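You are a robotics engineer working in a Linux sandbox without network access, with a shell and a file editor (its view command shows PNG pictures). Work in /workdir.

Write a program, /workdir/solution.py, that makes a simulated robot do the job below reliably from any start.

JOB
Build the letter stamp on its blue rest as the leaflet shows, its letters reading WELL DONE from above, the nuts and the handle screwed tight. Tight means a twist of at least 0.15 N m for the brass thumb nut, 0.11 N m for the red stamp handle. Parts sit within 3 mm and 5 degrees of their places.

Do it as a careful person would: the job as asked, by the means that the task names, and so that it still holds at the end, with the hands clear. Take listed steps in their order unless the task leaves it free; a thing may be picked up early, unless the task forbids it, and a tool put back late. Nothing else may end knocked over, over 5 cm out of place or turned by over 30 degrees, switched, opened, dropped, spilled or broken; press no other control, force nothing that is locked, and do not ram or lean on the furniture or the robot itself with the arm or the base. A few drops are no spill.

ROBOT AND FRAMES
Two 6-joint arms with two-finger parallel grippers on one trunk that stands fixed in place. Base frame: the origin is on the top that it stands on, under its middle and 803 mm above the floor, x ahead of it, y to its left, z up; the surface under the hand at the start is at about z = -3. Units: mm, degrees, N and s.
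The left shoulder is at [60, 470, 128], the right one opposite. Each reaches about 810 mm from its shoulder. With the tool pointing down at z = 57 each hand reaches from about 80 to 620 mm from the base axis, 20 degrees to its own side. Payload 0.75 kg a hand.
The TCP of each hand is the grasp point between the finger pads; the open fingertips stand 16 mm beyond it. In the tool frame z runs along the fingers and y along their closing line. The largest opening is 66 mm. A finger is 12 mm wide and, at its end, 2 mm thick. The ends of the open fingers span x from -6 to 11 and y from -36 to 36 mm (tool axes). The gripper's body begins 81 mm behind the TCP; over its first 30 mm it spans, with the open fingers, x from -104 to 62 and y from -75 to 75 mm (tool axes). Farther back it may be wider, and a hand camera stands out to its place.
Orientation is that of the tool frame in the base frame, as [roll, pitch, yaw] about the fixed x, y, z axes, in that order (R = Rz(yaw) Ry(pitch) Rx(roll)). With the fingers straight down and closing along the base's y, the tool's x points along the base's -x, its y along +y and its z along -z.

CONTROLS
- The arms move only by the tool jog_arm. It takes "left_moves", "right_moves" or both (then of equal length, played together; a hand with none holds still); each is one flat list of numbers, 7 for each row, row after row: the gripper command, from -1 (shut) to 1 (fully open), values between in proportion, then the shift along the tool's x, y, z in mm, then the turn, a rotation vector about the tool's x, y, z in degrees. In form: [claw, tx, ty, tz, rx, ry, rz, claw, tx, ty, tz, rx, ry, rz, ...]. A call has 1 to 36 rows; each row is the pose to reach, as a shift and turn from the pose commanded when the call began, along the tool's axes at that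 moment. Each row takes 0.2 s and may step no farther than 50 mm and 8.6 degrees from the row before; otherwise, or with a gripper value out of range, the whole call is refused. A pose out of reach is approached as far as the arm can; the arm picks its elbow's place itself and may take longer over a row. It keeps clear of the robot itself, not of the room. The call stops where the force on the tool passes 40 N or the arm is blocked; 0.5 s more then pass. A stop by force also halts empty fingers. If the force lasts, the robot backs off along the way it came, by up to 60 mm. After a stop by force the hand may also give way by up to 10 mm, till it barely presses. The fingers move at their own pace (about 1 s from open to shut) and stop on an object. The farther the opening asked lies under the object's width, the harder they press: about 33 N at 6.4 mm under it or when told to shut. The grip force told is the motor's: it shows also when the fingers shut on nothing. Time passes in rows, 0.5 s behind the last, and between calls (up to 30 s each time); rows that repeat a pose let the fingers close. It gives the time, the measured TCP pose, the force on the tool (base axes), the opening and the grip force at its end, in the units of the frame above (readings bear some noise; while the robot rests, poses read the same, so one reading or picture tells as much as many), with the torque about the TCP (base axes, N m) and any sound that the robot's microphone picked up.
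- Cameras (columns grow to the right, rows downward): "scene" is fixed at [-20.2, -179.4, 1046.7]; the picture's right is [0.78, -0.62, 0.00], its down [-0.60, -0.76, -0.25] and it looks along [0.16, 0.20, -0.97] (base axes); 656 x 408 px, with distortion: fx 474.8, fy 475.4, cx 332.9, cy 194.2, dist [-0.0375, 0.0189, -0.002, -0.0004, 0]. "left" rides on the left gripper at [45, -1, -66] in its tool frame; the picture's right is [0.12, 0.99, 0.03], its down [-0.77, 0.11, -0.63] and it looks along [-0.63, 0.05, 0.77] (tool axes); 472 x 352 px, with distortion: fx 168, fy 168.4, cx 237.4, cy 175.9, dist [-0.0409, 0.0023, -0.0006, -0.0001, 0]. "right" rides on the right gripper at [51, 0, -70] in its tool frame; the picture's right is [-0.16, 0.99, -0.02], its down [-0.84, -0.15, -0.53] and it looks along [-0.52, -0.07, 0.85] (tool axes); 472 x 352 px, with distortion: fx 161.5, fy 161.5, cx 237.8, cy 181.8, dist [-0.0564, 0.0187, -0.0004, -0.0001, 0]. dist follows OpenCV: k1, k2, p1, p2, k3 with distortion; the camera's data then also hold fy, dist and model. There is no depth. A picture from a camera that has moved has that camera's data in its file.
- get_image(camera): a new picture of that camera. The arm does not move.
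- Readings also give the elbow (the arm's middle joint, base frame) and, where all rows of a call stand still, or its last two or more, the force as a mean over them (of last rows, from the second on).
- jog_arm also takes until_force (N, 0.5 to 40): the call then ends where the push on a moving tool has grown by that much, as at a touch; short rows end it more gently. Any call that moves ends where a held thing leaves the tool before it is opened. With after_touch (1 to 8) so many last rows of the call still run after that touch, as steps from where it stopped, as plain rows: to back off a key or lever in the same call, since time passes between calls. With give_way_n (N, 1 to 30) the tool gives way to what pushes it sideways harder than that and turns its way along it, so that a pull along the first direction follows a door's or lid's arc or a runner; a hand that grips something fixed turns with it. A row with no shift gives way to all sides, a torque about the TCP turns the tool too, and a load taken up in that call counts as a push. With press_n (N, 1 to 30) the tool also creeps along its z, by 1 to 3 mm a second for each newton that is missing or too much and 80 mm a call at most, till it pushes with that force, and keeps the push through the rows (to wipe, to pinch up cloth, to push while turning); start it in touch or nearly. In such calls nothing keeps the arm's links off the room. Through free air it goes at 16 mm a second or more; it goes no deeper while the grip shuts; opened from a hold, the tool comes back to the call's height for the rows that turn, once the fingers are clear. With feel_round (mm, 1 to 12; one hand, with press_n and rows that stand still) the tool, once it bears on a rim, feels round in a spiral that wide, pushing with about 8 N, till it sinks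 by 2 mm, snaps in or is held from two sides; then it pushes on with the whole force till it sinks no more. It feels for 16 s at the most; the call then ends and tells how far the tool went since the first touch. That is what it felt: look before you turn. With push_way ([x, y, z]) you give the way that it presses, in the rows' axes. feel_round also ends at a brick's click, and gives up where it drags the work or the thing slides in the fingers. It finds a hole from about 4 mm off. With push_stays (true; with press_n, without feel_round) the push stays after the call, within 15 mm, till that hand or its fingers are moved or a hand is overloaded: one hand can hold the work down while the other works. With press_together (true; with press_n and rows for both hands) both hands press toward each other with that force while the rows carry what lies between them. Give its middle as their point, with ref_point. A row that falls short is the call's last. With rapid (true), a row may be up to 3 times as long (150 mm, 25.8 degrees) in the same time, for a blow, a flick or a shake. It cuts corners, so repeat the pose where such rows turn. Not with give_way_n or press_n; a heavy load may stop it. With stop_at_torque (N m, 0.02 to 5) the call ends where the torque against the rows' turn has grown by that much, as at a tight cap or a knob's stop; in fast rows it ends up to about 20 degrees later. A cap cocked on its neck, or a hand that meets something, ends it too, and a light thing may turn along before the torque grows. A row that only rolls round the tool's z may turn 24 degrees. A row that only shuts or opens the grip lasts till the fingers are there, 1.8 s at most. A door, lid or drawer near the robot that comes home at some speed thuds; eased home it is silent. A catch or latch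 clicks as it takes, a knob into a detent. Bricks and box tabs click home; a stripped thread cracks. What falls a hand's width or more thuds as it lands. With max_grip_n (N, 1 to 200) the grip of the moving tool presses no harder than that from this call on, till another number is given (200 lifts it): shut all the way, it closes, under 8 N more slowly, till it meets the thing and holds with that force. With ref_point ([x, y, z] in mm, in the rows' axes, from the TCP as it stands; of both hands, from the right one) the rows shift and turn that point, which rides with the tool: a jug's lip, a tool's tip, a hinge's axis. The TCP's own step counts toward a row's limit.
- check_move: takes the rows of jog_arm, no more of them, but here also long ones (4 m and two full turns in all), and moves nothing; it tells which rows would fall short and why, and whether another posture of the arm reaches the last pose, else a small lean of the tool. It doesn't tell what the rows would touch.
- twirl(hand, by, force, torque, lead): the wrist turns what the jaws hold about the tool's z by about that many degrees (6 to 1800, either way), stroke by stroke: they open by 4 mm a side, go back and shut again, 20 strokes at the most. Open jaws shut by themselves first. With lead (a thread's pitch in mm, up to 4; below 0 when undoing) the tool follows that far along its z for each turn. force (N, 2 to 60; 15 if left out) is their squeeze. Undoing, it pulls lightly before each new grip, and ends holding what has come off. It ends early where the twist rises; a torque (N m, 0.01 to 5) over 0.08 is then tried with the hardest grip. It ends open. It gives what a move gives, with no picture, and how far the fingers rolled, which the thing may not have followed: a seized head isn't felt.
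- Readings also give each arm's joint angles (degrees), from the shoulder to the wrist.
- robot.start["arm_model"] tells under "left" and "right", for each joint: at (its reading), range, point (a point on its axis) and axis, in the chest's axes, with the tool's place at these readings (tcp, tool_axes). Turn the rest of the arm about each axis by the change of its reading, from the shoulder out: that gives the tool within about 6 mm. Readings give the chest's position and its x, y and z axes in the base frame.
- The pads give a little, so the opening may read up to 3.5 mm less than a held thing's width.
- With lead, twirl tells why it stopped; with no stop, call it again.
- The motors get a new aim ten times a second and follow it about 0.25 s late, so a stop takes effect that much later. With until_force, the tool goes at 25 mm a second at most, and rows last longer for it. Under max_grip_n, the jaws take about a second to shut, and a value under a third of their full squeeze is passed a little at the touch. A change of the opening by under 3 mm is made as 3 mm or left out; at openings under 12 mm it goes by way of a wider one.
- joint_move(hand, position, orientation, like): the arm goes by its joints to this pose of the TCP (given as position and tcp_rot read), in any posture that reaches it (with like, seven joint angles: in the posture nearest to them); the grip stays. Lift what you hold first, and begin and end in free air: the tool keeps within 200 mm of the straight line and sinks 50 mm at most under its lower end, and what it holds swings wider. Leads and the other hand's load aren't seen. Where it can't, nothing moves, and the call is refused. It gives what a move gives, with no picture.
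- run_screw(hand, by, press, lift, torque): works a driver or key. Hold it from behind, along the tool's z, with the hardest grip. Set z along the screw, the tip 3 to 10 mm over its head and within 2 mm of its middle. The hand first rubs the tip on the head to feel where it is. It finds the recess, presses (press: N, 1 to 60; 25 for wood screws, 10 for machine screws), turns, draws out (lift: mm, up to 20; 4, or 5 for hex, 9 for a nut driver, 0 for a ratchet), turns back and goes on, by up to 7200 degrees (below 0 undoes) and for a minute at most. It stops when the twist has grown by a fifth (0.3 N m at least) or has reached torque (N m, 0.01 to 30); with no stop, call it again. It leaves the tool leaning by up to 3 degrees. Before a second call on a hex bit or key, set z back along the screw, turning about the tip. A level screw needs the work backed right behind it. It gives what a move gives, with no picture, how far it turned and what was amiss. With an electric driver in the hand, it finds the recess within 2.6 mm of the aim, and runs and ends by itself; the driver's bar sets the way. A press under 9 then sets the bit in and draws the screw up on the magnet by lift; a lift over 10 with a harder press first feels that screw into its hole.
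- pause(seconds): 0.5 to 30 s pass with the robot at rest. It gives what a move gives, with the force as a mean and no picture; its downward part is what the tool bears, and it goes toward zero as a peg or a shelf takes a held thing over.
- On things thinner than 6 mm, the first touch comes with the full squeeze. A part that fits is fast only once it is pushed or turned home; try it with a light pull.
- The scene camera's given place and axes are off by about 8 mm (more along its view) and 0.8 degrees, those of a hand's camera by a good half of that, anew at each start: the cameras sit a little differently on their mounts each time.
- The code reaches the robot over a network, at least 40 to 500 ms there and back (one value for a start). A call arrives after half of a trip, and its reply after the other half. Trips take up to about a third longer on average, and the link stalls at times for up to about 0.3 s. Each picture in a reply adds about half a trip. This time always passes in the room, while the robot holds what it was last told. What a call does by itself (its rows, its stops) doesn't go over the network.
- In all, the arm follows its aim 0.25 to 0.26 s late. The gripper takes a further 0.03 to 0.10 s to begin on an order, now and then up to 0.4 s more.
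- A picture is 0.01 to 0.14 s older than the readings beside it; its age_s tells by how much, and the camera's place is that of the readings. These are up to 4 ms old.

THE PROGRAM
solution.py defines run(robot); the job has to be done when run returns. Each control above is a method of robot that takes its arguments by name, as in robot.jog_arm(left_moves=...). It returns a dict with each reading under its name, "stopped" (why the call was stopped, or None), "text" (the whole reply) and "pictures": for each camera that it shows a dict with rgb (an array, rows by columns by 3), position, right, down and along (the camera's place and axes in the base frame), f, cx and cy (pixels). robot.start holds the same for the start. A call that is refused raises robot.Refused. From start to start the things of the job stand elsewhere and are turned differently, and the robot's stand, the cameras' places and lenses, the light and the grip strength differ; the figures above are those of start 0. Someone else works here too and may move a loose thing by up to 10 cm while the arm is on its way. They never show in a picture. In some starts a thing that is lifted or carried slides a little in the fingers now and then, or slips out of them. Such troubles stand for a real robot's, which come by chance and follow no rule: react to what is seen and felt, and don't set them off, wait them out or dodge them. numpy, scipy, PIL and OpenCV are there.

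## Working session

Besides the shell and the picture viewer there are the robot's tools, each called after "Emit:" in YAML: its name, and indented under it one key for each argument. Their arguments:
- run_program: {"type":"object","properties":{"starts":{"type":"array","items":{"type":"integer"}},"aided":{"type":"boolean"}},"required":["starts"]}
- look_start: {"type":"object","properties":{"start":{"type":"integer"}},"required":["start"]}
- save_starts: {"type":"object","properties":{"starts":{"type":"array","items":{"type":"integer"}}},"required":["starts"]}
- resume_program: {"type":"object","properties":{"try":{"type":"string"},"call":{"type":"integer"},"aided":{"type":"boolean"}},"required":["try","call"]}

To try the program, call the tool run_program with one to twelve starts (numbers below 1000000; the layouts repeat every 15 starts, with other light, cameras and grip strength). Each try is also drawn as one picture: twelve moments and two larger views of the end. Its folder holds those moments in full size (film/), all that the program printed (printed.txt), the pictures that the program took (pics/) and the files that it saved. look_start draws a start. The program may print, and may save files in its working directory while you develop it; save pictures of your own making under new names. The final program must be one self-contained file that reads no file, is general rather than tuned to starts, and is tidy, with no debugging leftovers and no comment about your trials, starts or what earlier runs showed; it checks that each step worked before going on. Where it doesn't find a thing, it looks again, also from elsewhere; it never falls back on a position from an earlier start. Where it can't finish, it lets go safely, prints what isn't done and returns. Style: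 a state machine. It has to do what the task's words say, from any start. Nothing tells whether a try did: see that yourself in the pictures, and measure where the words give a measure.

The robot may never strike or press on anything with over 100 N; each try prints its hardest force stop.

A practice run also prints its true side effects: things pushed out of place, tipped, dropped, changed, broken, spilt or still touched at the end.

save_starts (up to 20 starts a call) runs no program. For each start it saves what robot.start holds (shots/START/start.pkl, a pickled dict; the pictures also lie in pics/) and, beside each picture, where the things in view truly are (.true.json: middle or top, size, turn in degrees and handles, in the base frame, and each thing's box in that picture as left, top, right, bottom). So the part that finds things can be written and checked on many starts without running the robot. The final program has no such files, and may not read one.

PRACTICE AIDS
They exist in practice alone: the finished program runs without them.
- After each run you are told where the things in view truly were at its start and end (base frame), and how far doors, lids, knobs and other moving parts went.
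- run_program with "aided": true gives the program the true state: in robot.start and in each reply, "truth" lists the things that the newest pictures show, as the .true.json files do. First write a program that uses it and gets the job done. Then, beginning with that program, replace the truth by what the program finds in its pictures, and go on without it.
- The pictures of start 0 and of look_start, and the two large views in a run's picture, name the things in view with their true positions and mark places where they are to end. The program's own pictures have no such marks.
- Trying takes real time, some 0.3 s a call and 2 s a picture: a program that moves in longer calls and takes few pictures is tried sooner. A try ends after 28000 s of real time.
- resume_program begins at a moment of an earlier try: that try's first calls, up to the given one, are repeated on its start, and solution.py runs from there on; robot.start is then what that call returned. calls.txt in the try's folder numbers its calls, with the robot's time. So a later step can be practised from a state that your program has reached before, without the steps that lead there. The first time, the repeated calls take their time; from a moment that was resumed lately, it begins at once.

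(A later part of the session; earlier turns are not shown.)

```bash
cd /workdir && cat src/i_bench.py
```

```text
# --------------------------------------------------------------- the bench

SIDES = {"left": 1, "right": -1}
SEARCH_SPOTS = [(x, y) for x in (15, 100, 185, 270) for y in (-230, 230)] + [(135, 0), (185, 0), (270, 0)]


class Bench:
    """Both hands and all the parts; looks at them, and looks for them."""

    def __init__(self, robot):
        self.robot, self.belief = robot, Belief()
        belief = self.belief
        belief.reset("scale", [3.0])
        self.table = Table(belief)
        self.hands = {side: Hand(robot, belief, side) for side in ("right", "left")}
        self.rest = Rest(belief)
        self.frame = Frame(belief, self.rest, (0, 0, LEDGE_TOP))
        self.plate = Plate(belief, self.frame, (0, 0, COLLAR_TOP))
        self.blocks = [Block(belief, self.frame, (*slot_place(row, column), FRAME_THICK - STEM_TOP), letter)
                       for row, word in enumerate(("WELL", "DONE")) for column, letter in enumerate(word)]
        self.nuts = [Nut(belief, self.frame, (x, 0, COLLAR_TOP + PLATE_THICK)) for x in (-STUD_AT, STUD_AT)]
        self.handle = Handle(belief, self.plate, (0, 0, PLATE_THICK))
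        self.steps = [self.frame, *self.blocks, self.plate, *self.nuts, self.handle]
        self.parts = [self.rest] + self.steps
        self.hand, self.view = self.hands["right"], None

    def use(self, side):
        """Work on with this hand, with the other one out of the way; None clears both."""
        for other, hand in self.hands.items():
            parking = flat(280, 310 * SIDES[other], 135) @ DOWN
            if other != side and norm(hand.pose()[:3, 3] - parking[:3, 3]) > 40:
                hand.travel(parking)
        self.hand = self.hands.get(side, self.hand)

    def holder(self):
        """The hand that holds a part, if one does."""
        return next((part.carrier for part in self.parts if isinstance(part.carrier, Hand)), None)

    def stamp(self):
        """The parts by which the stamp shows, as far as it is built."""
        return [self.rest] + [part for part in (self.plate, self.frame) if part.placed][:1] + [nut for nut in self.nuts if nut.done]

    def look(self, *parts):
        """Take a picture and learn from it; returns those of the parts that are not where they should show."""
        side = self.hand.side
        self.view = View(self.hand, self.robot.get_image(camera=side)["pictures"][side], self.parts)
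        if self.hand is not self.holder():
            self.refine(self.view.fingers)
        missing = [part for part in dict.fromkeys(parts) if not self.track(part)]
        if self.plate in parts and self.plate.placed:
            self.refine(Studs(self.frame))
        return missing

    def refine(self, thing):
        fit = Fit(self.view, thing)
        if fit.support > 0.5 and fit.surprise < 5:
            fit.accept()

    def track(self, part):
        if part is self.frame and self.plate.placed: return True
        fit = Fit(self.view, part)
        if fit.count < 20:
            return True
        if fit.support < 0.62 or fit.surprise > 3.5:
            firm = self.belief.mean.copy(), self.belief.cov.copy()
            part.stir()
            slid = Fit(self.view, part)
            if slid.support > max(0.45, fit.support + (0.05 if fit.surprise < 4.5 else -0.05)):
                fit = slid
            else:
                self.belief.mean, self.belief.cov = firm
        if fit.support > 0.45 and fit.surprise < 6:
            fit.accept()
            return True
        return False

    @staticmethod
    def vantage(spot, height, yaw):
        """A tool pose from which the camera sees the spot between the fingers."""
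        return flat(*spot[:2], height, yaw) @ DOWN @ flat(x=-15)

    def find(self, part):
        """Look for the part, first where it was last seen, then all over the table."""
        if part.known:
            part.lose()
        known = [other.pose()[:2, 3] for other in self.steps if other.carrier is self.table and other.side == part.side]
        near = known[-1] if known else (185, 0) if part is self.rest else (100, 230 * SIDES[part.side])
        spots = SEARCH_SPOTS if part.hint is None else SEARCH_SPOTS + [tuple(part.hint)]
        spots = sorted(spots, key=lambda spot: norm(np.subtract(spot, near if part.hint is None else part.hint)))
        for again in (False, True):
            least, untried, tried, yaw = 0.46 if part.hint is None else 0.3, [], [], 50 * ((again + part.troubles + 1) % 3 - 1)
            for spot in spots:
                if self.go_over(spot, 130, yaw, part.side):
                    least = max(least - 0.06, 0.2)
                    untried = sorted(untried + self.guesses(part, spot, 130, self.floor_at(spot, part))[:3], key=by_score)
                while untried and untried[-1][0] > least:
                    guess = untried.pop()[1]
                    if all(norm(guess[:2, 3] - other) > 15 for other in tried):
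                        tried.append(guess[:2, 3])
                        if self.examine(part, guess, yaw, again or part.hint is not None):
                            return
                        part.carrier = None
        raise Trouble("the %s is nowhere to be seen" % part.name)

    def go_over(self, spot, height, yaw, side):
        """Look down on the spot with the nearer free hand; tells whether it could."""
        free = [other for other, hand in self.hands.items() if hand is not self.holder()]
        self.use(max(free, key=lambda other: SIDES[other] * (spot[1] + 140 * SIDES[side])))
        goal = self.vantage(spot, height, yaw)
        for post, least in ((np.zeros(2), 125), (self.hand.linkage.points[0, :2], 162)):
            goal[:2, 3] = post + (goal[:2, 3] - post) * max(1, least / norm(goal[:2, 3] - post))
        self.hand.claw = 1.0
        try:
            self.hand.travel(goal, height)
        except OutOfReach:
            return False
        self.look()
        return True

    def floor_at(self, spot, part):
        """The height at which the part would lie at the spot: on its board, unless it has strayed."""
        floor = self.table.pose()[2, 3] + part.shelf
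        if part.hint is None:
            return floor
        under = [other.point(*other.shape.middle)[2, 3] - 3 for other in self.stamp() if other.known and other is not part
                 and other.shape.hides(np.array([0, 0, 1e4]), apply(inv(other.pose()), [(*spot, floor - 50)]))[0]]
        return max([floor - part.shelf / 3] + under)

    def guesses(self, part, spot, reach, floor):
        """Poses near the spot at which the part may stand, the likeliest first; its twin is left out."""
        eye, top = self.view.camera()[:3, 3], part.shape.middle
        twins = [unit(apply(other.pose(), top) - eye) for other in self.steps if other.known and other is not part and other.name == part.name]
        return [(score, placed) for score, placed in Chart(self.view, part, (*spot, floor + top[2]), reach).upright(floor)
                if all(norm(unit(apply(placed, top) - eye) - twin) > 0.06 for twin in twins)]

    def examine(self, part, guess, yaw, strayed):
        """Look closely at a guess, and take it as the part's pose if it proves right.

        A part that may have strayed can lie at any height or tilt, so it takes a second view.
        """
        spot, height, yaw = guess[:2, 3], *((115, wrap(yaw_of(guess) + 90, 180)) if part.large else (95, yaw))
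        if not self.go_over(spot, height, yaw, part.side):
            return False
        floor, tilt = self.floor_at(spot, part), 4 if strayed and part.large and part.shelf else 0.1
        spread = (2.5, 2.5, 0.02 if part is self.rest else 8 if strayed else 2.5, tilt, tilt, 3 if part.large else 7)
        guesses = self.guesses(part, spot, 25, floor)[:3]
        fit = next(filter(self.is_right, (self.try_pose(part, placed, spread) for _, placed in guesses)), None)
        if not fit and strayed and part.tilts and guesses:
            fit = self.try_fallen(part, guesses[0][1])
        if not fit:
            return False
        if not part.large:
            fit.floor[6] = 4.0  # From afar, a shadow is easily taken for part of it.
        if tilt_of(part.pose()) < 1:
            self.belief.loosen(part, (30, 30, 0, 0, 0, 10))
        fit.accept()
        return not strayed or (self.go_over(part.pose()[:2, 3], height, yaw + 55, part.side) and not self.look(part))

    def try_pose(self, part, placed, spread):
        """The fit of the part from about this pose, turned as its letter or the stamp's axes ask."""
        turned = read_letter(self.view, part, placed)[2] if part.letter else 180 * (part.large and abs(wrap(yaw_of(placed) + 90)) > 90)
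        part.put(self.table, (0, 0, 0), inv(self.table.pose()) @ placed @ flat(yaw=turned), spread)
        return Fit(self.view, part)

    def is_right(self, fit):
        """Whether the part's edges, colour and letter are there."""
        part, placed = fit.thing, self.view.camera() @ fit.placed
        if fit.count < 25 or fit.support < 0.5 or fit.support + (fit.marks if fit.edges.marks.any() else 0.55) < 1 + fit.surprise / 30:
            return False
        if part.letter:
            match, *reading = read_letter(self.view, part, placed)
            if match < 0.75 or reading != [part.letter, 0]:
                return False
        return np.percentile(likeness(face_values(self.view, part, placed, part.skin[None]), part.colour), 25) > 0.2

    def try_fallen(self, part, guess):
        """The best fit of the part lying at any tilt where the guess shows, if there is a fair one."""
        if part.letter:
            match, letter, _ = read_letter(self.view, part, guess)
            if match > 0.7 and letter != part.letter:
                return None
        spread, rated = (5, 5, 5, 8, 8, 15), []
        for cover, placed in Chart(self.view, part, apply(guess, part.shape.middle / 2), 20).fallen():
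            fit = self.try_pose(part, placed, spread)
            facing = max(-unit(fit.placed[:3, 3]) @ fit.placed[:3, 2], 0) if part.letter else 0
            on_its_side = abs(tilt_of(placed) - 85) < 10
            if fit.support > 0.47:
                rated.append((cover + fit.support + facing * (fit.marks - 0.5) + 0.08 * on_its_side, placed))
        return self.try_pose(part, max(rated, key=by_score)[1], spread) if rated else None
```

```bash
cd /workdir && cat src/j_job.py
```

```text
# ----------------------------------------------------------------- the job

PATIENCE = 8
ELBOW_ROOM = 132.0
SLOW, BRISK = 7.5, 15.0
SNUG = 0.1
WRIST_FRICTION = 0.04
FALLEN = 25.0
LEAN_BACK, LEAN_AHEAD = -52.0, 36.0


class Job(Bench):
    """The state machine: each state does one step and returns the next state."""

    def __init__(self, robot):
        super().__init__(robot)
        self.part, self.yaw = self.rest, 0.0

    def run(self, state):
        while state:
            try:
                state = state()
            except (Trouble, self.robot.Refused) as trouble:
                print("%s: %s" % (self.part.name, trouble))
                self.part.troubles += 1
                state = None if state == self.finish else self.recover if self.part.troubles < PATIENCE else self.finish
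        missing = [part.name for part in self.steps if not part.done]
        print("Not done: %s." % ", ".join(missing) if missing else "The stamp is built.")

    def get_bearings(self):
        """Both hands look at the rest from several sides, which shows how their readings err."""
        self.use(None)
        self.find(self.rest)
        for side in ("right", "left"):
            self.use(side)
            for height, yaw, claw in ((150, 0, -0.4), (60, 10, 0.3), (105, 70, 1.0), (75, -60, 0.6)):
                self.hand.claw = claw
                goal = self.vantage(self.rest.pose()[:3, 3], height, yaw_of(self.rest.pose()) + 90 + yaw)
                goal[0, 3] = max(goal[0, 3], 125)
                self.hand.travel(goal, 60)
                self.look(self.rest)
        return self.make_room if norm(self.rest.pose()[:2, 3]) < ELBOW_ROOM and not self.frame.placed else self.choose

    def make_room(self):
        """Draw the rest a little way from the trunk, end by end, so that a hand can turn above it."""
        rest, middle = self.rest, (LEDGE_FROM + LEDGE_TO + WALL_THICK) / 2
        spot = rest.pose()[:2, 3]
        goal = flat(*unit(spot) * min(ELBOW_ROOM + 8 - norm(spot), 38)) @ rest.pose()
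        grips = [flat(end * middle * rest.scale(), 0, REST_FLOOR + 2 + TIP, 90) @ DOWN @ flat(x=-3) for end in (-1, 1)]
        for _ in range(8):
            ways = [(goal @ grip - rest.pose() @ grip)[:2, 3] @ unit(spot) for grip in grips]
            if np.mean(ways) < 6 and max(ways) < 10:
                break
            self.use(rest.side)
            grip, hand = grips[np.argmax(ways)], self.hand
            hand.open_to(42)
            hand.travel(flat(z=25) @ rest.pose() @ grip, 70)
            self.look(rest)
            hand.move(rest.pose() @ grip, step=5, free=False)
            hand.open_to(0)
            hand.move(flat(*unit(spot) * min(max(ways) + 12, 32)) @ hand.pose(), step=4, free=False)
            hand.open_to(42)
            self.find(rest)
        return self.choose

    def choose(self):
        waiting = [part for part in self.steps if not part.done]
        if not waiting:
            return self.check_stamp
        for self.part in waiting:
            if not self.part.known and (self.part is waiting[0] or not self.part.letter):
                self.find(self.part)
        part = self.part = waiting[0]
        if not part.placed and part.found_in_place():
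            part.rise = np.clip(part.off_place()[2], 0, part.entry - part.sink) if part.torque else 0.0
            part.put_in_place()
        return self.grasp if not part.placed else self.screw if part.torque else self.choose

    def place_yaw(self, grip):
        """The yaw in its place at which the part, held by this grip, suits the wrist; and the wrist's angle."""
        part = self.part
        reached = [(yaw, self.hand.angles_for(part.target() @ flat(yaw=yaw) @ grip)) for yaw in part.turns]
        best = 155 * SIDES[self.hand.side] if part.torque else 0
        return min(((yaw, 999 if angles is None else angles[5]) for yaw, angles in reached), key=lambda pair: abs(pair[1] - best))

    def choose_grip(self):
        """The tool's pose on the part that keeps the fingers clear of other parts and the wrist off its limits."""
        part, fingers = self.part, finger_shape(self.part.opening)
        others = np.vstack([apply(other.pose(), other.shape.seen_from(np.array([0, 0, 1e3]))[0] * other.scale())
                            for other in self.parts if other.known and other is not part])

        def cost(grip, own):
            goal = part.pose() @ grip
            angles = self.hand.angles_for(goal)
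            if angles is None:
                return np.inf
            wrist = max(abs(angles[5]) - 5, 0 if part.torque or abs(grip[1, 1]) < 0.5 else abs(self.place_yaw(grip)[1]))
            failed = sum((goal[:3, 1] @ other[:3, 1] + 0.1) ** 4 * (norm(goal[:3, 3] - other[:3, 3]) < 10) for other in part.failed_grips)
            gap = min(fingers.gap(apply(inv(goal), others)), 4)
            return own + (wrist / 100) ** 6 + 6 * self.hand.cramped(angles) + 30 * failed - 3 * gap

        return min(part.grips(), key=lambda option: cost(*option))[0]

    def grasp(self):
        part = self.part
        y = part.pose()[1, 3]
        self.use(part.side if abs(y) < 140 else "left" if y > 0 else "right")
        if tilt_of(part.pose()) > FALLEN:
            self.close_on(self.fallen_grip, part.width + 8)
            return self.set_down
        grip = self.choose_grip()
        self.close_on(lambda: part.pose() @ grip, part.opening)
        return self.set_down if part.letter and abs(grip[1, 1]) < 0.5 else self.carry

    def close_on(self, grip, opening):
        """Take hold of the part; grip gives the tool's pose on it, as it is now believed to lie."""
        part, hand = self.part, self.hand
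        part.failed_grips.append(grip())
        hand.claw = 2 * min(opening / WIDEST, 1) - 1
        hand.travel(flat(z=25) @ grip())
        if self.look(part):
            raise Trouble("it is no longer where it lay")
        if norm((grip() - hand.pose())[:2, 3]) > 1.5:
            hand.move(flat(z=15) @ grip())
        for _ in range(2):
            hand.move(grip(), step=5 if part.hint is None else 2, free=False)
            self.look(part)
            if abs(inv(grip()) @ hand.pose())[:3, 3].max() < 3:
                break
        else:
            raise Trouble("the fingers did not get down beside it")
        hand.open_to(0, max_grip_n=200)
        if not self.holds():
            raise Trouble("the fingers did not close on it")
        part.failed_grips.pop()
        held = pose((inv(hand.pose()) @ part.pose())[:3, 3] * (1, 0, 1), (inv(grip()) @ part.pose())[:3, :3])
        part.put(hand, (0, 0, 0), held, (0.5, 0.15, 0.5, 0.2, 0.3, 8 if part.torque else 0.3))

    def spare_spot(self):
        """A pose on the bare table beyond the rest, on the hand's side, where the hand has room to lean."""
        side = SIDES[self.hand.side]
        return self.table.pose() @ flat(self.rest.pose()[0, 3] + 100 if self.rest.known else 280, 135 * side, 0, -90 * side)

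    def fallen_grip(self):
        """The tool's pose across the head of a fallen part; it leans toward the head where there is room."""
        head, spare = self.part.point(z=self.part.tip + PINCH), self.spare_spot()
        roomy = norm((head - spare)[:2, 3]) < 45 and head[:3, 2] @ spare[:3, 0] > 0.85
        yaw = np.degrees(np.arctan2(head[1, 2], head[0, 2]))
        height = spare[2, 3] + self.part.width / 2 + 1.5 if roomy else max(head[2, 3], spare[2, 3] + BOARD_TOP + PINCH + 1.5)
        aside = 3 * ((self.part.troubles + 1) % 3 - 1) * (not roomy)
        return flat(*head[:2, 3], height, yaw) @ leaning(LEAN_AHEAD * roomy) @ DOWN @ flat(-PAD_MIDDLE, aside, PINCH - TIP)

    def set_down(self):
        """Put the held part on the spare spot, as nearly upright as the hand can lean, to take it afresh."""
        part, hand = self.part, self.hand
        held, spare = DOWN @ inv(hand.pose()) @ part.pose(), self.spare_spot()
        lean = leaning(np.clip(wrap(-np.degrees(np.arctan2(held[0, 2], held[2, 2])) + 90) - 90, LEAN_BACK, LEAN_AHEAD))
        goal = spare @ flat(z=-apply(lean @ held, part.shape.rows[:, :3] * part.scale())[:, 2].min()) @ lean @ DOWN
        hand.travel(flat(z=25) @ goal)
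        hand.move(goal, step=4, free=False)
        hand.open_to(part.opening)
        part.lose()
        hand.lift(50, step=15)
        part.set_downs += 1
        if part.set_downs > 3:
            raise Trouble("it had to be set down once more")
        return self.choose

    def holds(self):
        hand = self.hand
        return abs(hand.opening - self.part.width * self.part.scale()) < 2.5 and hand.reply[hand.side + "_grasp_force"] > 3

    def over_place(self, rise, aside=(0, 0)):
        """The tool's pose that puts the held part so high above its place."""
        return self.part.target() @ flat(*aside, rise, self.yaw) @ inv(self.part.pose()) @ self.hand.pose()

    def watch(self):
        """Look at the held part and at the stamp; tells whether the stamp is where it was."""
        missing = self.look(self.part, *self.stamp())
        if not self.holds():
            raise Trouble("it slipped out of the fingers")
        return not set(self.stamp()) <= set(missing)

    def carry(self):
        part, hand = self.part, self.hand
        hand.lift(25, step=12)
        if not self.holds():
            raise Trouble("it slipped out of the fingers")
        self.yaw = self.place_yaw(inv(part.pose()) @ hand.pose())[0]
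        goal = self.over_place(part.entry + 35)
        if part.large:  # It would hide its place, so the hand first stops beside it.
            beside = [goal @ flat(y=way) for way in range(-100, 101, 20)]
            goal = max(beside, key=lambda aside: (hand.angles_for(flat(x=15) @ aside) is not None, aside[0, 3]))
        hand.travel(goal)
        if not self.watch():
            self.rest.lose()
            raise Trouble("the rest is no longer where it stood")
        if part.large:
            hand.move(self.over_place(part.entry + 20))
        return self.seat

    def seat(self):
        """Lower the part onto its place, in a widening spiral of tries, until it sinks in."""
        part = self.part
        entry = part.entry * part.scale()
        for attempt in range(12):
            height = self.touch(0.5 * np.sqrt(max(attempt - 1, 0)) * np.array([np.cos(2.4 * attempt), np.sin(2.4 * attempt)]))
            if not part.torque and height < entry - part.sink / 2:
                return self.push_home
            if part.torque and height < entry + 0.6 - part.sink / 3 and self.thread_takes():
                return self.screw
        raise Trouble("it does not go into its place")

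    def touch(self, aside):
        """Lower the held part so far beside its place; tells how high above the place it stops."""
        part, hand = self.part, self.hand
        entry = part.entry * part.scale()
        hand.move(self.over_place(entry + 7, aside), step=15)
        self.watch()
        for rise in (3.5, 3, 2.5):
            hand.move(self.over_place(entry + rise, aside), step=15)
            if norm(part.off_place()[:2] - aside) < max(part.play[0], 0.6):
                break
        hand.move(self.over_place(entry - 4, aside), step=2, free=False)
        return self.height_after_touch()

    def jostle(self):
        """After a touch, the held part and the stamp may have shifted a little."""
        for part in self.stamp() + [self.part]:
            part.stir(0.6 if part.placed else 0.05)

    def height_after_touch(self):
        self.jostle()
        self.watch()
        return self.part.off_place()[2]

    def run_down(self, rate):
        """Turn the held part as far as the wrist goes; tells whether it ran freely."""
        hand = self.hand
        wrist = hand.angles[5]
        hand.swing(WRIST_LIMIT - 5 + wrist * SIDES[hand.side], rate, stop_at_torque=SNUG)
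        self.part.rise -= THREAD_PITCH * abs(hand.angles[5] - wrist) / 360
        return not hand.reply["stopped"]

    def thread_takes(self):
        """Give the part a first turn: let go of it if that draws it down, else turn it back."""
        part, hand = self.part, self.hand
        wrist, part.rise = hand.angles[5], (part.entry - part.sink) * part.scale()
        self.run_down(SLOW)
        if self.height_after_touch() > (part.entry * part.scale() + part.rise) / 2:
            hand.swing(-abs(hand.angles[5] - wrist), BRISK)
            return False
        hand.open_to(part.parting)
        part.put_in_place()
        return True

    def push_home(self):
        for depth in (1.5, 2.5, 3.5):
            self.hand.move(self.over_place(-depth), step=4, free=False)
            if self.height_after_touch() < depth:
                return self.release
        raise Trouble("it sticks on its way down")

    def regrip(self, force):
        """Take a fresh grip on the part on its thread, with the wrist wound back."""
        part, hand = self.part, self.hand
        hand.open_to(part.parting)
        self.jostle()
        part.put_in_place()
        grip = flat(z=max(part.rise, 0) - 1) @ part.grip(0)
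        yaw, wrist = self.place_yaw(grip)
        grip = flat(yaw=yaw) @ grip
        if norm((inv(part.target() @ grip) @ hand.pose())[:3, 3]) > 12:
            hand.travel(flat(z=18) @ part.target() @ grip)
        else:
            hand.twist((hand.angles[5] - wrist) * SIDES[hand.side])
        if part in self.look(*self.stamp(), part):
            part.lose()
            raise Trouble("it is not on its thread")
        goal = part.target() @ flat(*part.off_place()[:2]) @ grip
        for tolerance in (1.0, 1.3, 1.6):
            if norm((inv(goal) @ hand.pose())[:3, 3]) > tolerance:
                hand.move(goal, step=5)
        hand.open_to(0, max_grip_n=force)
        if not self.holds():
            raise Trouble("the fingers did not close on it")

    def screw(self):
        part = self.part
        self.regrip(14)
        free = self.run_down(BRISK if part.rise > 2.3 * THREAD_PITCH else SLOW)
        return self.screw if free and part.rise > -THREAD_PITCH else self.tighten

    def tighten(self):
        """Twist on by notches with the hardest grip, until the torque is well above what is asked."""
        part, hand = self.part, self.hand
        peaks = []
        while len(peaks) < 8 and not part.tight:
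            self.regrip(200)
            torques = [0.0, 0.0]
            while len(torques) < 14 and not part.tight:
                hand.twist(part.notch)
                torques.append(hand.torque() - WRIST_FRICTION)
                part.tight = np.mean(torques[-3:]) > part.torque + 0.055 or torques[-1] > part.torque + 0.1
            peaks.append(np.convolve(torques, (0.5, 0.5)).max())
            part.tight |= sum(peak > part.torque + 0.025 for peak in peaks) > 2  # The grip gives no more.
            if peaks[-1] < SNUG / 2 and part.rise > -3 * THREAD_PITCH:
                return self.screw
        if not part.tight:
            raise Trouble("it takes only %.2f N m" % max(peaks))
        part.rise = 0.0
        return self.centre if part is self.handle else self.release

    def tighten_again(self):
        """Drawing down the second nut has levelled the plate under the first."""
        self.part = self.nuts[0]
        self.part.tight = False
        return self.tighten

    def centre(self):
        """The frame has some play on its ledges: slide the stamp to their middle by its handle."""
        for _ in range(4):
            self.frame.stir()
            self.look(*self.stamp())
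            way = (self.frame.target() - self.frame.pose())[:2, 3]
            if norm(way) < 1.3:
                break
            self.hand.move(flat(*way) @ self.hand.pose(), free=False)
        return self.release

    def release(self):
        part, hand = self.part, self.hand
        hand.open_to(part.parting)
        self.jostle()
        part.put_in_place()
        hand.lift(45, step=20)
        if part in self.look(*self.stamp(), part) and not part.tight:
            part.lose()
            raise Trouble("it did not stay in its place")
        if part.letter and all(block.placed for block in self.blocks):
            return self.check_letters
        return self.tighten_again if part is self.nuts[1] else self.choose

    def check_letters(self):
        """Before the plate covers them, each letter has to be seen upright in its slot."""
        doubtful = self.blocks
        for x, yaw in ((0, 0), (-25, 30), (25, -30)):
            if doubtful and self.go_over(self.frame.point(x)[:2, 3], 100, yaw_of(self.frame.pose()) + 90 + yaw, "left"):
                missing = self.look(*self.stamp(), *doubtful)
                doubtful = [block for block in doubtful
                            if block in missing or read_letter(self.view, block, block.pose())[1:] != (block.letter, 0)]
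        for self.part in doubtful:
            self.part.lose()
        if doubtful:
            raise Trouble("it is not upright in its slot")
        return self.choose

    def check_stamp(self):
        """Measure from two sides how far the parts on top sit from their places."""
        parts = [self.frame, self.plate, *self.nuts, self.handle]
        for part in parts:
            self.belief.loosen(part, (1, 1, 1, 0.5, 0.5, 1))
        for yaw in (-35, 35):
            if self.go_over(self.rest.pose()[:2, 3], 125, yaw_of(self.rest.pose()) + 90 + yaw, "right"):
                self.look(self.rest, *parts)
        self.part = self.handle
        if norm(self.frame.off_place()[:2]) > 2.4 and self.handle.troubles < PATIENCE:
            self.handle.troubles += 3
            self.regrip(200)
            return self.centre
        for part in parts:
            aside, height = norm(part.off_place()[:2]), part.off_place()[2]
            if max(aside, height) > 3 or tilt_of(part.pose()) > 5:
                print("The %s seems to sit %.1f mm from its place." % (part.name, norm(part.off_place())))
        return self.finish

    def recover(self):
        part = self.part
        hand = self.hand = self.holder() or self.hand
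        if part.carrier is hand and self.holds():
            if not self.rest.known:
                self.find(self.rest)
            self.use(hand.side)
            return self.carry if part.troubles % 2 else self.set_down
        if part.known and part.base and not part.placed:
            part.lose()
        hand.open_to(max(part.parting, hand.opening), max_grip_n=200)
        hand.travel(flat(z=max(TRAVEL_HEIGHT - hand.pose()[2, 3], 0)) @ hand.pose())
        return self.choose if self.rest.known else self.get_bearings

    def finish(self):
        """Set down what is still held, and take both hands clear."""
        part = self.part
        hand = self.hand = self.holder() or self.hand
        if part.carrier is hand and self.holds():
            part.set_downs = 0
            self.set_down()
        hand.open_to(max(part.parting, hand.opening))
        self.use(None)


def run(robot):
    job = Job(robot)
    job.run(job.get_bearings)
```

```bash
cd /workdir && cat src/g_find.py && cat dev/spy.py dev/build.py dev/ed.py dev/evall.sh && ls runs | tail -20 && ls dev
```

```text
# ----------------------------------------------------------------- finding

def by_score(guess):
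    return guess[0]


def chroma(rgb):
    """Colours as complex numbers: the angle is the hue, the length the saturation."""
    return rgb @ np.exp(1j * np.radians([0, 120, 240])) / (np.maximum(rgb.max(-1), 0) + 8)


def likeness(rgb, colour):
    """From 0 to 1: how like a colour, given as hue and saturation, these values are."""
    hue, saturation = colour
    off = chroma(rgb) * np.exp(-1j * np.radians(hue)) - saturation
    glare = 0.7 * (rgb[..., 1] > 235)
    return np.maximum((1 + (off.real / (0.1 + 0.4 * saturation)) ** 2 + (off.imag / 0.17) ** 2) ** -2, glare)


def face_values(view, part, placed, points):
    """The picture at a grid of points on the top of a part at this pose."""
    points = np.insert(points, 2, part.shape.middle[2], axis=-1) * part.size()
    return view.picture.sample(view.picture.project(apply(inv(view.camera()) @ placed, points)))


def read_letter(view, block, placed):
    """How well the likeliest letter matches the top of a block, that letter, and its turn."""
    ticks = np.arange(-20, 21) / 2
    face = face_values(view, block, placed, np.dstack(np.meshgrid(ticks, ticks))) @ np.float32([0.3, 0.5, 0.2])
    matches = []
    for letter, quarters in itertools.product(STROKES, range(4)):
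        sheet = np.rot90(cv2.GaussianBlur(np.float32(glyph(letter)), None, 12)[60:-60:10, 60:-60:10], -quarters)
        match = cv2.matchTemplate(face, sheet * (-1 if letter in DARK_LETTERS else 1), cv2.TM_CCOEFF_NORMED)
        matches.append((match.max(), letter, 90 * quarters % (180 if letter in "ON" else 360)))
    return max(matches)


class Chart:
    """A picture laid flat on a level plane, with holes and the borders of a part's colour marked in it."""

    WAYS = 16

    def __init__(self, view, part, middle, reach):
        self.view, self.part, self.middle = view, part, np.array(middle, float)
        self.grain = 2.0 if part.large else 0.75
        self.margin = int((part.shape.radius + 10) / self.grain)
        self.cells = int(reach / self.grain)
        spots = apply(inv(view.camera()), self.grid(self.cells + self.margin))
        pixels = view.picture.project(spots)
        self.rgb = cv2.GaussianBlur(view.picture.sample(pixels), None, 0.6)
        seen = (view.picture.sample(pixels, view.clear()) > 0.5) & view.picture.inside(pixels) & (spots[..., 2] > 20)
        like, shade = np.float32(likeness(self.rgb, part.colour)), np.log(np.maximum(self.rgb, 0) + 20)

        def moved(image, way):
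            return np.roll(image, -np.rint([way.real, way.imag]).astype(int), (0, 1))

        def differs(first, second):
            change = np.square(first - second).sum(2)
            return change / (change + 0.06)

        dip = ndimage.maximum_filter(ndimage.black_tophat(shade.mean(2), 11), 3) ** 2
        self.holes = np.where(seen, dip / (dip + 0.1), np.float32(0.2))
        self.borders = []
        for way in np.exp(2j * np.pi * np.arange(self.WAYS) / self.WAYS):
            border = differs(shade, moved(shade, 4 * way)) * (1 - 0.6 * differs(moved(shade, 1.5j * way), moved(shade, -1.5j * way)))
            self.borders.append(np.where(seen & moved(seen, 4 * way), like * border, np.float32(0.08)))

    def grid(self, cells):
        ticks = np.arange(-cells, cells + 1) * self.grain
        x, y = np.meshgrid(ticks, ticks, indexing="ij")
        return np.dstack([x, y, 0 * x]) + self.middle

    def shifted(self, placed, cell):
        return flat(*np.subtract(cell, self.cells) * self.grain) @ placed

    def cover(self, placed):
        """The cells that the part covers at this pose; and the eye and the cells in the part's axes."""
        eye, plane = (apply(inv(placed), points) / self.part.scale() for points in (self.view.camera()[:3, 3], self.grid(self.margin)))
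        return self.part.shape.hides(eye, (2 * plane - eye).reshape(-1, 3)).reshape(plane.shape[:2]), eye, plane

    def match(self, placed):
        """How well the part's outline and holes fit, for each shift of it from this upright pose."""
        mask, _, plane = self.cover(placed)
        depth = ndimage.distance_transform_edt(mask)
        inward = np.gradient(ndimage.gaussian_filter(np.float32(mask), 1.5))
        ring = np.argwhere((depth > 1.9) & (depth < 2.9))
        ring = ring[np.argsort(np.arctan2(*(ring - ring.mean(0)).T))][::1 + len(ring) // 90]
        size, sides = 2 * self.cells + 1, ([], [], [], [])
        for i, j in ring:
            way = np.degrees(np.arctan2(-inward[1][i, j], -inward[0][i, j]))
            sides[round((way - yaw_of(placed)) / 90) % 4].append(self.borders[round(way / 360 * self.WAYS)][i:i + size, j:j + size])
        score = np.mean([np.log(sum(side) / len(side) + 1e-3) for side in sides if side], axis=0)
        for hole in self.part.shape.holes:
            i, j = np.unravel_index(norm(plane - hole).argmin(), mask.shape)
            score += np.log(self.holes[i:i + size, j:j + size] + 0.2) / len(self.part.shape.holes) / 2
        return np.exp(score)

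    def upright(self, floor):
        """The likeliest poses of the part standing on the floor, each with its score."""
        poses = [flat(*self.middle[:2], floor, yaw) for yaw in range(0, self.part.period, 5 if self.part.large else 15)]
        scores = np.array([self.match(placed) for placed in poses])
        best = scores.max(0)
        peaks = np.argwhere(best == ndimage.maximum_filter(best, 11))
        peaks = sorted(map(tuple, peaks), key=lambda peak: -best[peak])[:6]
        return [(best[i, j], self.shifted(poses[scores[:, i, j].argmax()], (i, j))) for i, j in peaks]

    def fallen(self):
        """The poses, at any tilt, that best cover the patch of the part's colour in the middle, each with its score."""
        part, middle = self.part, self.cells + self.margin
        core, ground = np.s_[middle - 12:middle + 13, middle - 12:middle + 13], np.median(self.rgb, axis=(0, 1))
        brighter = np.clip(6 * (self.rgb.max(2) / (ground.max() + 1) - 1.1), 0, 1)
        like = (likeness(self.rgb, part.colour) * np.maximum(brighter, 1 - likeness(ground, part.colour) / 2))[core]
        if np.percentile(like, 75) < 0.25:
            return []
        body = chroma(np.median(self.rgb[core][like >= np.percentile(like, 65)], axis=0))

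        def alike(rgb):
            off = (chroma(rgb) - body) * np.exp(-1j * np.angle(body))
            return 1 / (1 + ((off.real / 0.17) ** 2 + (off.imag / 0.1) ** 2) ** 2)

        patch = ndimage.grey_closing(alike(self.rgb) * np.maximum(brighter, 1 - 2 * alike(ground)), 5)

        def guess(placed):
            mask, eye, plane = self.cover(placed)
            sole = abs(eye + (plane - eye) * eye[2] / (eye[2] - plane[..., 2:])).max(2) < part.sole / 2 * (eye[2] < 0)
            inside = mask & ~sole
            around = ndimage.maximum_filter(mask, 9) & ~inside
            scores = cv2.matchTemplate(np.float32(patch), np.float32(inside / inside.sum() - around / around.sum()), cv2.TM_CCORR)
            return scores.max(), self.shifted(placed, np.unravel_index(scores.argmax(), scores.shape))

        found = []
        for tilt in part.tilts:
            guesses = [guess(flat(*self.middle, yaw) @ leaning(tilt) @ flat(*-part.shape.middle / 2, spin))
                       for yaw in range(0, 360, 15) for spin in range(0, part.period, 45)]
            found += sorted(guesses, key=by_score)[-6:]
        return [(score, placed) for score, placed in found if score > 0.56]
import pickle,traceback,time as _time
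np.set_printoptions(suppress=True,precision=1,linewidth=200)
WALL=[0,0];LOG=[];TXT=[''];J=[None];TRUTH=[[]]
def say(*a): TXT.append(' '.join(str(x) for x in a))
def add(*a): TXT[-1]+=' '+' '.join(str(x) for x in a)
def fm(v,p=1): return '('+' '.join('%.*f'%(p,x) for x in v)+')'
class Spy:
    def __init__(s,robot): s.r=robot; s.start=robot.start; s.Refused=robot.Refused; LOG.append(('start',{},robot.start))
    def __getattr__(s,n):
        def f(**k):
            t=_time.time(); r=getattr(s.r,n)(**k); q=dict(r); WALL[n=='get_image']+=_time.time()-t
            if n!='get_image': q.pop('pictures',0)
            else:
                q['pictures']={c:dict(p,rgb=cv2.imencode('.png',np.asarray(p['rgb'],np.uint8))[1]) for c,p in r['pictures'].items()}; TRUTH[0]=r.get('truth',[])
            LOG.append((n,k,q))
            x={a[:30]:str(r[a])[:80] for a in r if not a.startswith(('stopped in','stops so','left_','right_','chest','clock','text','pictures','truth')) and 'joints allow' not in a and r[a]}
            if x: say('   #',len(LOG)-1,x)
            return r
        return f
def wrapm(cls,name,after=None,before=None):
    old=getattr(cls,name)
    def new(s,*a,**k):
        if before: before(s,*a,**k)
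        r=old(s,*a,**k)
        if after: after(s,r,*a,**k)
        return r
    new.__name__=name; setattr(cls,name,new)
FITS=[]
def _fit(f,r,view,thing):
    if f.count and (thing.name!='fingers' or f.support<.6 or f.surprise>3): add('%s:%d/%.2f/%.1f'%(thing.name[-1] if 'letter' in thing.name else thing.name[:2],f.count,f.support,f.surprise)+('m%.1f'%f.marks if f.marks<.6 else ''))
    if f.count: FITS.append((len(LOG)-1,thing.name,np.float16(f.edges.pixels),np.float16(f.weights/f.edges.trust)))
wrapm(Fit,'__init__',_fit)
def _look(j,r,*p):
    o=j.part
    if r: add('MISSING',[x.name for x in r])
    if o.carrier is j.hand: add('hand',fm(six_of(inv(j.hand.pose()@DOWN)@o.pose())[:3]),'%.1f'%tilt_of(inv(j.hand.pose()@DOWN)@o.pose()))
    if o.known and o.base and o.base.known and norm(o.off_place())<60: add('off',fm(o.off_place()))
wrapm(Bench,'look',_look,lambda j,*p:say(' look',len(LOG)))
wrapm(Hand,'move',lambda h,r,*g,**k:say('  go',len(LOG)-1,h.side[0],fm(h.pose()[:3,3],0),'err',fm(h.pose()[:3,3]-g[-1][:3,3]),'%.1f'%norm(turn_of(inv(g[-1])@h.pose())),'F',fm(h.reply[h.side+'_ft_force'],0),'j7 %.0f'%h.angles[5]))
for _n in('twist','swing'): wrapm(Hand,_n,lambda h,r,by,*a,**k:say('  twist',len(LOG)-1,'%.0f'%by,'j7 %.1f'%h.angles[5],'M %.2f lag %.1f'%(h.torque(),six_of(inv(h.read)@h.aim)[5]),'w',h.opening,'F',fm(h.reply[h.side+'_ft_force'],0),fm(h.pose()[:3,3]-J[0].part.target()[:3,3])))
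wrapm(Hand,'open_to',lambda h,r,w,**k:say('  claw',len(LOG)-1,'%.0f'%w,h.opening,h.reply[h.side+'_grasp_force']))
wrapm(Bench,'guesses',lambda j,r,p,*a,**k:add('| guess',*['%.2f@%d,%d'%(g[0],*g[1][:2,3]) for g in r[:3]]))
wrapm(Bench,'find',lambda j,r,p:say('FOUND',p.name,fm(p.pose()[:3,3]),'%.0f'%yaw_of(p.pose()),'tilt %.0f'%tilt_of(p.pose())),lambda j,p:say('FIND',p.name))
for _n in('get_bearings','grasp','carry','seat','screw','tighten','push_home','make_room','centre','check_letters','check_stamp','release','recover','finish','stand_up','inspect','set_down'):
    if hasattr(Job,_n): wrapm(Job,_n,None,lambda j,_n=_n:say(_n.upper(),j.part.name,'t=%.0f'%(j.hand or j.hands['left']).reply['clock'],'s=%.3f'%j.part.scale()))
_print=print
def print(*a): say('!!',*a); _print(len(LOG)-1,*a)
RESUME=None; FIRST='choose'
class Pk(pickle.Pickler):
    def persistent_id(s,o):
        if isinstance(o,Spy): return 'robot'
        if isinstance(o,View): return 'none'
        if isinstance(o,type) and o.__module__==Job.__module__: return o.__name__
def _snap(j):
    if SNAP: Pk(open(SNAP+'/state%d.pkl'%(len(LOG)-1),'wb')).dump(j); say('SNAP',len(LOG)-1)
SNAP='.'; wrapm(Job,'choose',None,_snap)
def begin(spy):
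    if RESUME:
        class Un(pickle.Unpickler):
            def persistent_load(s,n): return spy if n=='robot' else None if n=='none' else globals()[n]
        J[0]=Un(open(RESUME,'rb')).load(); LOG.extend([('skip',{},{})]*int(RESUME.split('state')[-1][:-4]))
        fresh=Rest(Belief())
        for b in J[0].blocks: b.shape=block_shape(b.letter)
        for p in J[0].parts:
            for k,v in fresh.__dict__.items(): p.__dict__.setdefault(k,v)
        J[0].run(getattr(J[0],FIRST))
    else: J[0]=Job(spy); J[0].run(J[0].get_bearings)
def run(robot):
    t0=_time.time()
    try: begin(Spy(robot))
    except BaseException: say(traceback.format_exc()); _print(traceback.format_exc()[-500:])
    finally:
        _print('calls',len(LOG),'pics',sum(x[0]=='get_image' for x in LOG),fm(WALL,0),'real %.0f cpu %.0f'%(_time.time()-t0,_time.process_time()))
        pickle.dump(LOG,open('log.pkl','wb')); pickle.dump(EV,open('trace.pkl','wb')); pickle.dump(FITS,open('fits.pkl','wb')); open('say.txt','w').write('\n'.join(TXT)+'\n')
wrapm(Job,'choose_grip',lambda j,g:say('  grip yaw %.0f lean %.0f cramped %.0f'%(yaw_of(g@DOWN),tilt_of(g@DOWN),j.hand.cramped(j.hand.angles_for(j.part.pose()@g)))))

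EV=[]; _depth=[0]
def _idx(p):
    j=J[0]; return p.side if isinstance(p,Hand) else 'table' if p is j.table else j.parts.index(p)
def _hook(cls,name,ev,quiet=False):
    old=getattr(cls,name)
    def new(s,*a,**k):
        if not _depth[0] and J[0]: EV.append(ev(s,*a,**k))
        _depth[0]+=quiet
        try: return old(s,*a,**k)
        finally: _depth[0]-=quiet
    new.__name__=name; setattr(cls,name,new)
import sys
_hook(Arm,'take',lambda h,r:('take',h.side,len(LOG)-1))
_hook(Bench,'look',lambda j,*p:('look',j.hand.side,len(LOG),[_idx(x) for x in p],_idx(j.part),[x.carrier is not None for x in j.parts],sys._getframe(2).f_code.co_name+'<'+sys._getframe(3).f_code.co_name),True)
_hook(Part,'put',lambda p,c,seat,off,sp:('put',_idx(p),_idx(c),seat,off,sp))
_hook(Part,'put_in_place',lambda p:('place',_idx(p),p.rise),True)
_hook(Job,'jostle',lambda j,*a:('jostle',_idx(j.part),*a),True)
_hook(Fit,'accept',lambda f:('found',_idx(f.thing),f.placed))
import sys,glob
s=''.join(open(f).read() for f in sorted(glob.glob('/workdir/src/[a-z]_*.py')))
for f in sys.argv[1:]:
    if ':' in f: s+='\nRESUME=%r\n'%glob.glob('/workdir/runs/%s*/state%s.pkl'%tuple(f.split(':')))[0]
    else: s+='\n\n'+open('/workdir/dev/'+f+'.py').read()
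open('/workdir/solution.py','w').write(s); compile(s,'s','exec'); print(len(s.splitlines()),'lines')
def sub(p,*pairs):
    s=open('/workdir/src/'+p).read()
    for a,b in pairs:
        assert s.count(a)==1,(p,a,s.count(a)); s=s.replace(a,b)
    open('/workdir/src/'+p,'w').write(s)
def cut(p,a,b,new=''):
    s=open('/workdir/src/'+p).read(); i=s.index(a); j=s.index(b,i+1) if b else len(s); old=s[i:j]
    open('/workdir/src/'+p,'w').write(s[:i]+new+s[j:]); return old
export OMP_NUM_THREADS=1
python /workdir/dev/ev.py 024_start20 024_start21 032_start29 > /tmp/e1 2>&1 &
python /workdir/dev/ev.py 024_start22 032_start34:498 032_start38:530 > /tmp/e2 2>&1; wait; cat /tmp/e1 /tmp/e2
020_start14
021_start14
022_start14
023_start14
024_start20
024_start21
024_start22
025_start23
025_start24
025_start25
025_start26
026_start23
027_start23
028_start23
029_start23
030_start23
031_start23
032_start29
032_start34
032_start38
b1.py
base0.py
build.py
c1.py
c2.py
calls.py
crop.py
d0.py
d1.py
dump.py
ed.py
ev.py
evall.sh
f1.py
f2.py
f3.py
fit0.py
g1.py
h1.py
h2.py
h3.py
h4.py
h5.py
k1.py
k2.py
kin0.py
l1.py
l2.py
lib.py
m1.py
m2.pkl
m2.py
m3.py
mont.py
plot.py
r1.py
rec.py
replay.py
sc.py
show.py
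spy.py
src_024
src_032
sum.py
t.py
thr.py
tr.py
trace.py
v1.py
v2.py
v3.py
v4.py
v5.py
v6.py
x1.py
x2.py
x3.py
x4.py
x5.py
x6.py
x7.py
x8.py
x9.py
xa.py
xb.py
xc.py
```

```bash
cd /workdir && cat dev/ev.py; cat dev/thr.py; cat dev/show.py
```

```text
# ev.py [-v] runs... : runs the recorded events through the present estimator
exec(open('/workdir/dev/rec.py').read())
import collections,os
exec(os.environ.get('X',''))
def truth_pose(part,T):
    c=part.pose()[:2,3]; ts=where(part.name,T)
    if not ts: return None
    t=min(ts,key=lambda t:norm(t['centre'][:2]-c))
    if norm(t['centre'][:2]-c)>25: return None
    return t
def evaluate(run,verbose=False,stop=None):
    d=sorted(glob.glob(f'/workdir/runs/{run}*'))[0]; L=pickle.load(open(d+'/log.pkl','rb')); EV=pickle.load(open(d+'/trace.pkl','rb'))
    class R:
        start=L[0][2]
        def get_image(s,camera): p=L[R.i][2]['pictures'][camera]; return {'pictures':{camera:dict(p,rgb=cv2.imdecode(p['rgb'],1))}}
    j=Job(R()); F=[]; old=Fit.__init__; S=collections.defaultdict(list); FITS=[]; out=[]; last={}
    def init(f,*a): old(f,*a); F.append(f)
    Fit.__init__=init
    for n,e in enumerate(EV):
        if e[0]=='take': j.hands[e[1]].take(L[e[2]][2]); j.hands[e[1]].reply=L[e[2]][2]
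        elif e[0]=='put':
            p=j.parts[e[1]]; c=j.table if e[2]=='table' else j.hands[e[2]] if isinstance(e[2],str) else j.parts[e[2]]; off=e[4]
            if isinstance(c,Hand): off=pose((inv(c.pose())@p.pose())[:3,3]*(1,0,1),off[:3,:3])
            p.put(c,e[3],off,e[5]); last[p]=e
        elif e[0]=='place': p=j.parts[e[1]]; p.rise=e[2]; p.put_in_place()
        elif e[0]=='jostle': j.part=j.parts[e[1]]; j.jostle(*e[2:])
        elif e[0]=='found':
            p=j.parts[e[1]]; fit=Fit(j.view,p)
            if not fit.count: continue
            if not p.large: fit.floor[6]=4
            if tilt_of(p.pose())<1: j.belief.loosen(p,(30,30,0,0,0,10))
            fit.accept()
        elif e[0]=='look':
            if e[2]>=len(L) or L[e[2]][0]!='get_image' or (stop and e[2]>stop): break
            for p,k in zip(j.parts,e[5]):
                if not k: p.carrier=None
            j.hand=j.hands[e[1]]; R.i=e[2]; p=j.part=j.parts[e[4]]; F.clear(); ps=[j.parts[k] for k in e[3]]
            if 0 in e[3] and len(ps)>1: ps=list(dict.fromkeys(ps[:e[3].index(0)]+j.stamp()+ps))
            miss=j.look(*ps); T=[t for t in L[e[2]][2].get('truth',[]) if 'yaw' in t]
            s='%d %s '%(e[2],e[6][:12])+' '.join('%s:%d/%.2f/%.1f'%(f.thing.name[-1] if 'letter' in f.thing.name else f.thing.name[:2],f.count,f.support,f.surprise) for f in F if f.count and f.thing.name!='fingers')
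            for f in {f.thing:f for f in F[::-1] if f.count}.values(): S[f.thing.name[:2]].append((f.support,f.surprise,f.thing in miss))
            for f in F:
                if f.count: FITS.append((e[2],f.thing.name+str(id(f.thing)),np.float16(f.edges.pixels),np.float16(f.weights/f.edges.trust)))
            if miss: s+=' MISSING '+','.join(m.name for m in miss)
            if p.base and p.known and p.base.known and norm(p.off_place())<60 and p in ps:
                s+=' off %s'%p.off_place().round(1); a,b=truth_pose(p,T),truth_pose(p.base,T)
                if a and b:
                    B=flat(*b['centre'][:2],0,b['yaw']+180*(abs(wrap(b['yaw']-yaw_of(p.base.pose())))>90))
                    true=apply(inv(B),a['centre'])[:2]-np.array(p.home[:2])*p.scale(); s+=' true %s'%true.round(1)
                    if not p.placed or p.large: S['e_'+p.name[:2]].append((norm(true-p.off_place()[:2]),))
            if j.frame.placed and j.rest in ps:
                a,b=truth_pose(j.frame,T),truth_pose(j.rest,T)
                if a and b: x=norm(np.subtract(a['centre'],b['centre'])[:2]-(j.frame.pose()-j.rest.pose())[:2,3]); S['e_onrest'].append((x,)); s+=' fr %.1f'%x
            out.append(s+' s=%.3f'%p.scale())
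    Fit.__init__=old; open(d+'/ev.txt','w').write('\n'.join(out)+'\n'); pickle.dump(FITS,open(d+'/evfits.pkl','wb'))
    print(run[-2:],*['%s %.2f/%.1f/%d'%(k,*np.mean(S[k],0)[:2],np.sum(S[k],0)[2]) for k in('re','fr','pl','le','nu','ha') if S[k]],'|',*['%s %.1f/%.1f'%(k[2:],np.mean(S[k]),np.max(S[k])) for k in sorted(S) if k[0]=='e'],'s=%.3f'%j.rest.scale())
    return j
if __name__=='__main__':
    for a in sys.argv[1:]: evaluate(a.split(':')[0],stop=int(a.split(':')[1]) if ':' in a else None)
import re,glob,sys
for f in sorted(sum((glob.glob('/workdir/runs/%s*/say.txt'%p) for p in sys.argv[1:]),[])):
    out='';on=False
    for l in open(f):
        if re.match(r'SEAT (nut|handle)',l): on=True; out+='\n  '+l.split()[1]+' '+l.split()[-1]
        elif re.match(r'[A-Z!]',l): on=False
        elif on:
            m=re.search(r'off \((\S+) (\S+) (\S+)\)',l)
            if m and float(m[3])<10.5: out+=' %s(%.1f)'%(m[3],(float(m[1])**2+float(m[2])**2)**.5)
            if 'twist' in l: out+=' >' if float(l.split()[2])>0 else ' <'
    if out: print(f.split('/')[-2],'\n'.join(x[:200] for x in out.split('\n')))
import sys,pickle,cv2,glob,numpy as np
# show.py run cols zoom idx...   (idx with suffix r: raw; zoom<0: crop around the fingertips)
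d=sorted(glob.glob(f'/workdir/runs/{sys.argv[1]}*'))[0]
L=pickle.load(open(d+'/log.pkl','rb')); F=pickle.load(open(d+'/'+__import__('os').environ.get('F','')+'fits.pkl','rb')); cols=int(sys.argv[2]); z=abs(float(sys.argv[3])); ims=[]
for t in sys.argv[4:]:
    i=int(t.rstrip('r')); n,k,r=L[i]; p=r['pictures'][k['camera']]; a=cv2.imdecode(p['rgb'],1)[...,::-1].astype(float)
    im=cv2.resize((255*np.clip(a/np.percentile(a,99.5),0,1)**.8).astype(np.uint8),None,fx=z,fy=z,interpolation=cv2.INTER_CUBIC)
    if t[-1]!='r':
        for _,_,P,W in {f[1]:f for f in F if f[0]==i}.values():
            for u,w in zip(P.astype(float),W): cv2.circle(im,tuple(int(x) for x in np.rint((u+.5)*z-.5)),int(z>1.9),(0,255,0) if w>.3 else (255,0,255),-1)
    if float(sys.argv[3])<0: im=im[int(70*z):int(230*z),int(156*z):int(316*z)].copy()
    else: im=im[:int(250*z)].copy()
    cv2.putText(im,t,(4,14),0,.5,(255,255,255),1); ims.append(im)
while len(ims)%cols: ims.append(np.zeros_like(ims[0]))
cv2.imwrite('/workdir/v/a.png',np.vstack([np.hstack(ims[i:i+cols]) for i in range(0,len(ims),cols)]))
```

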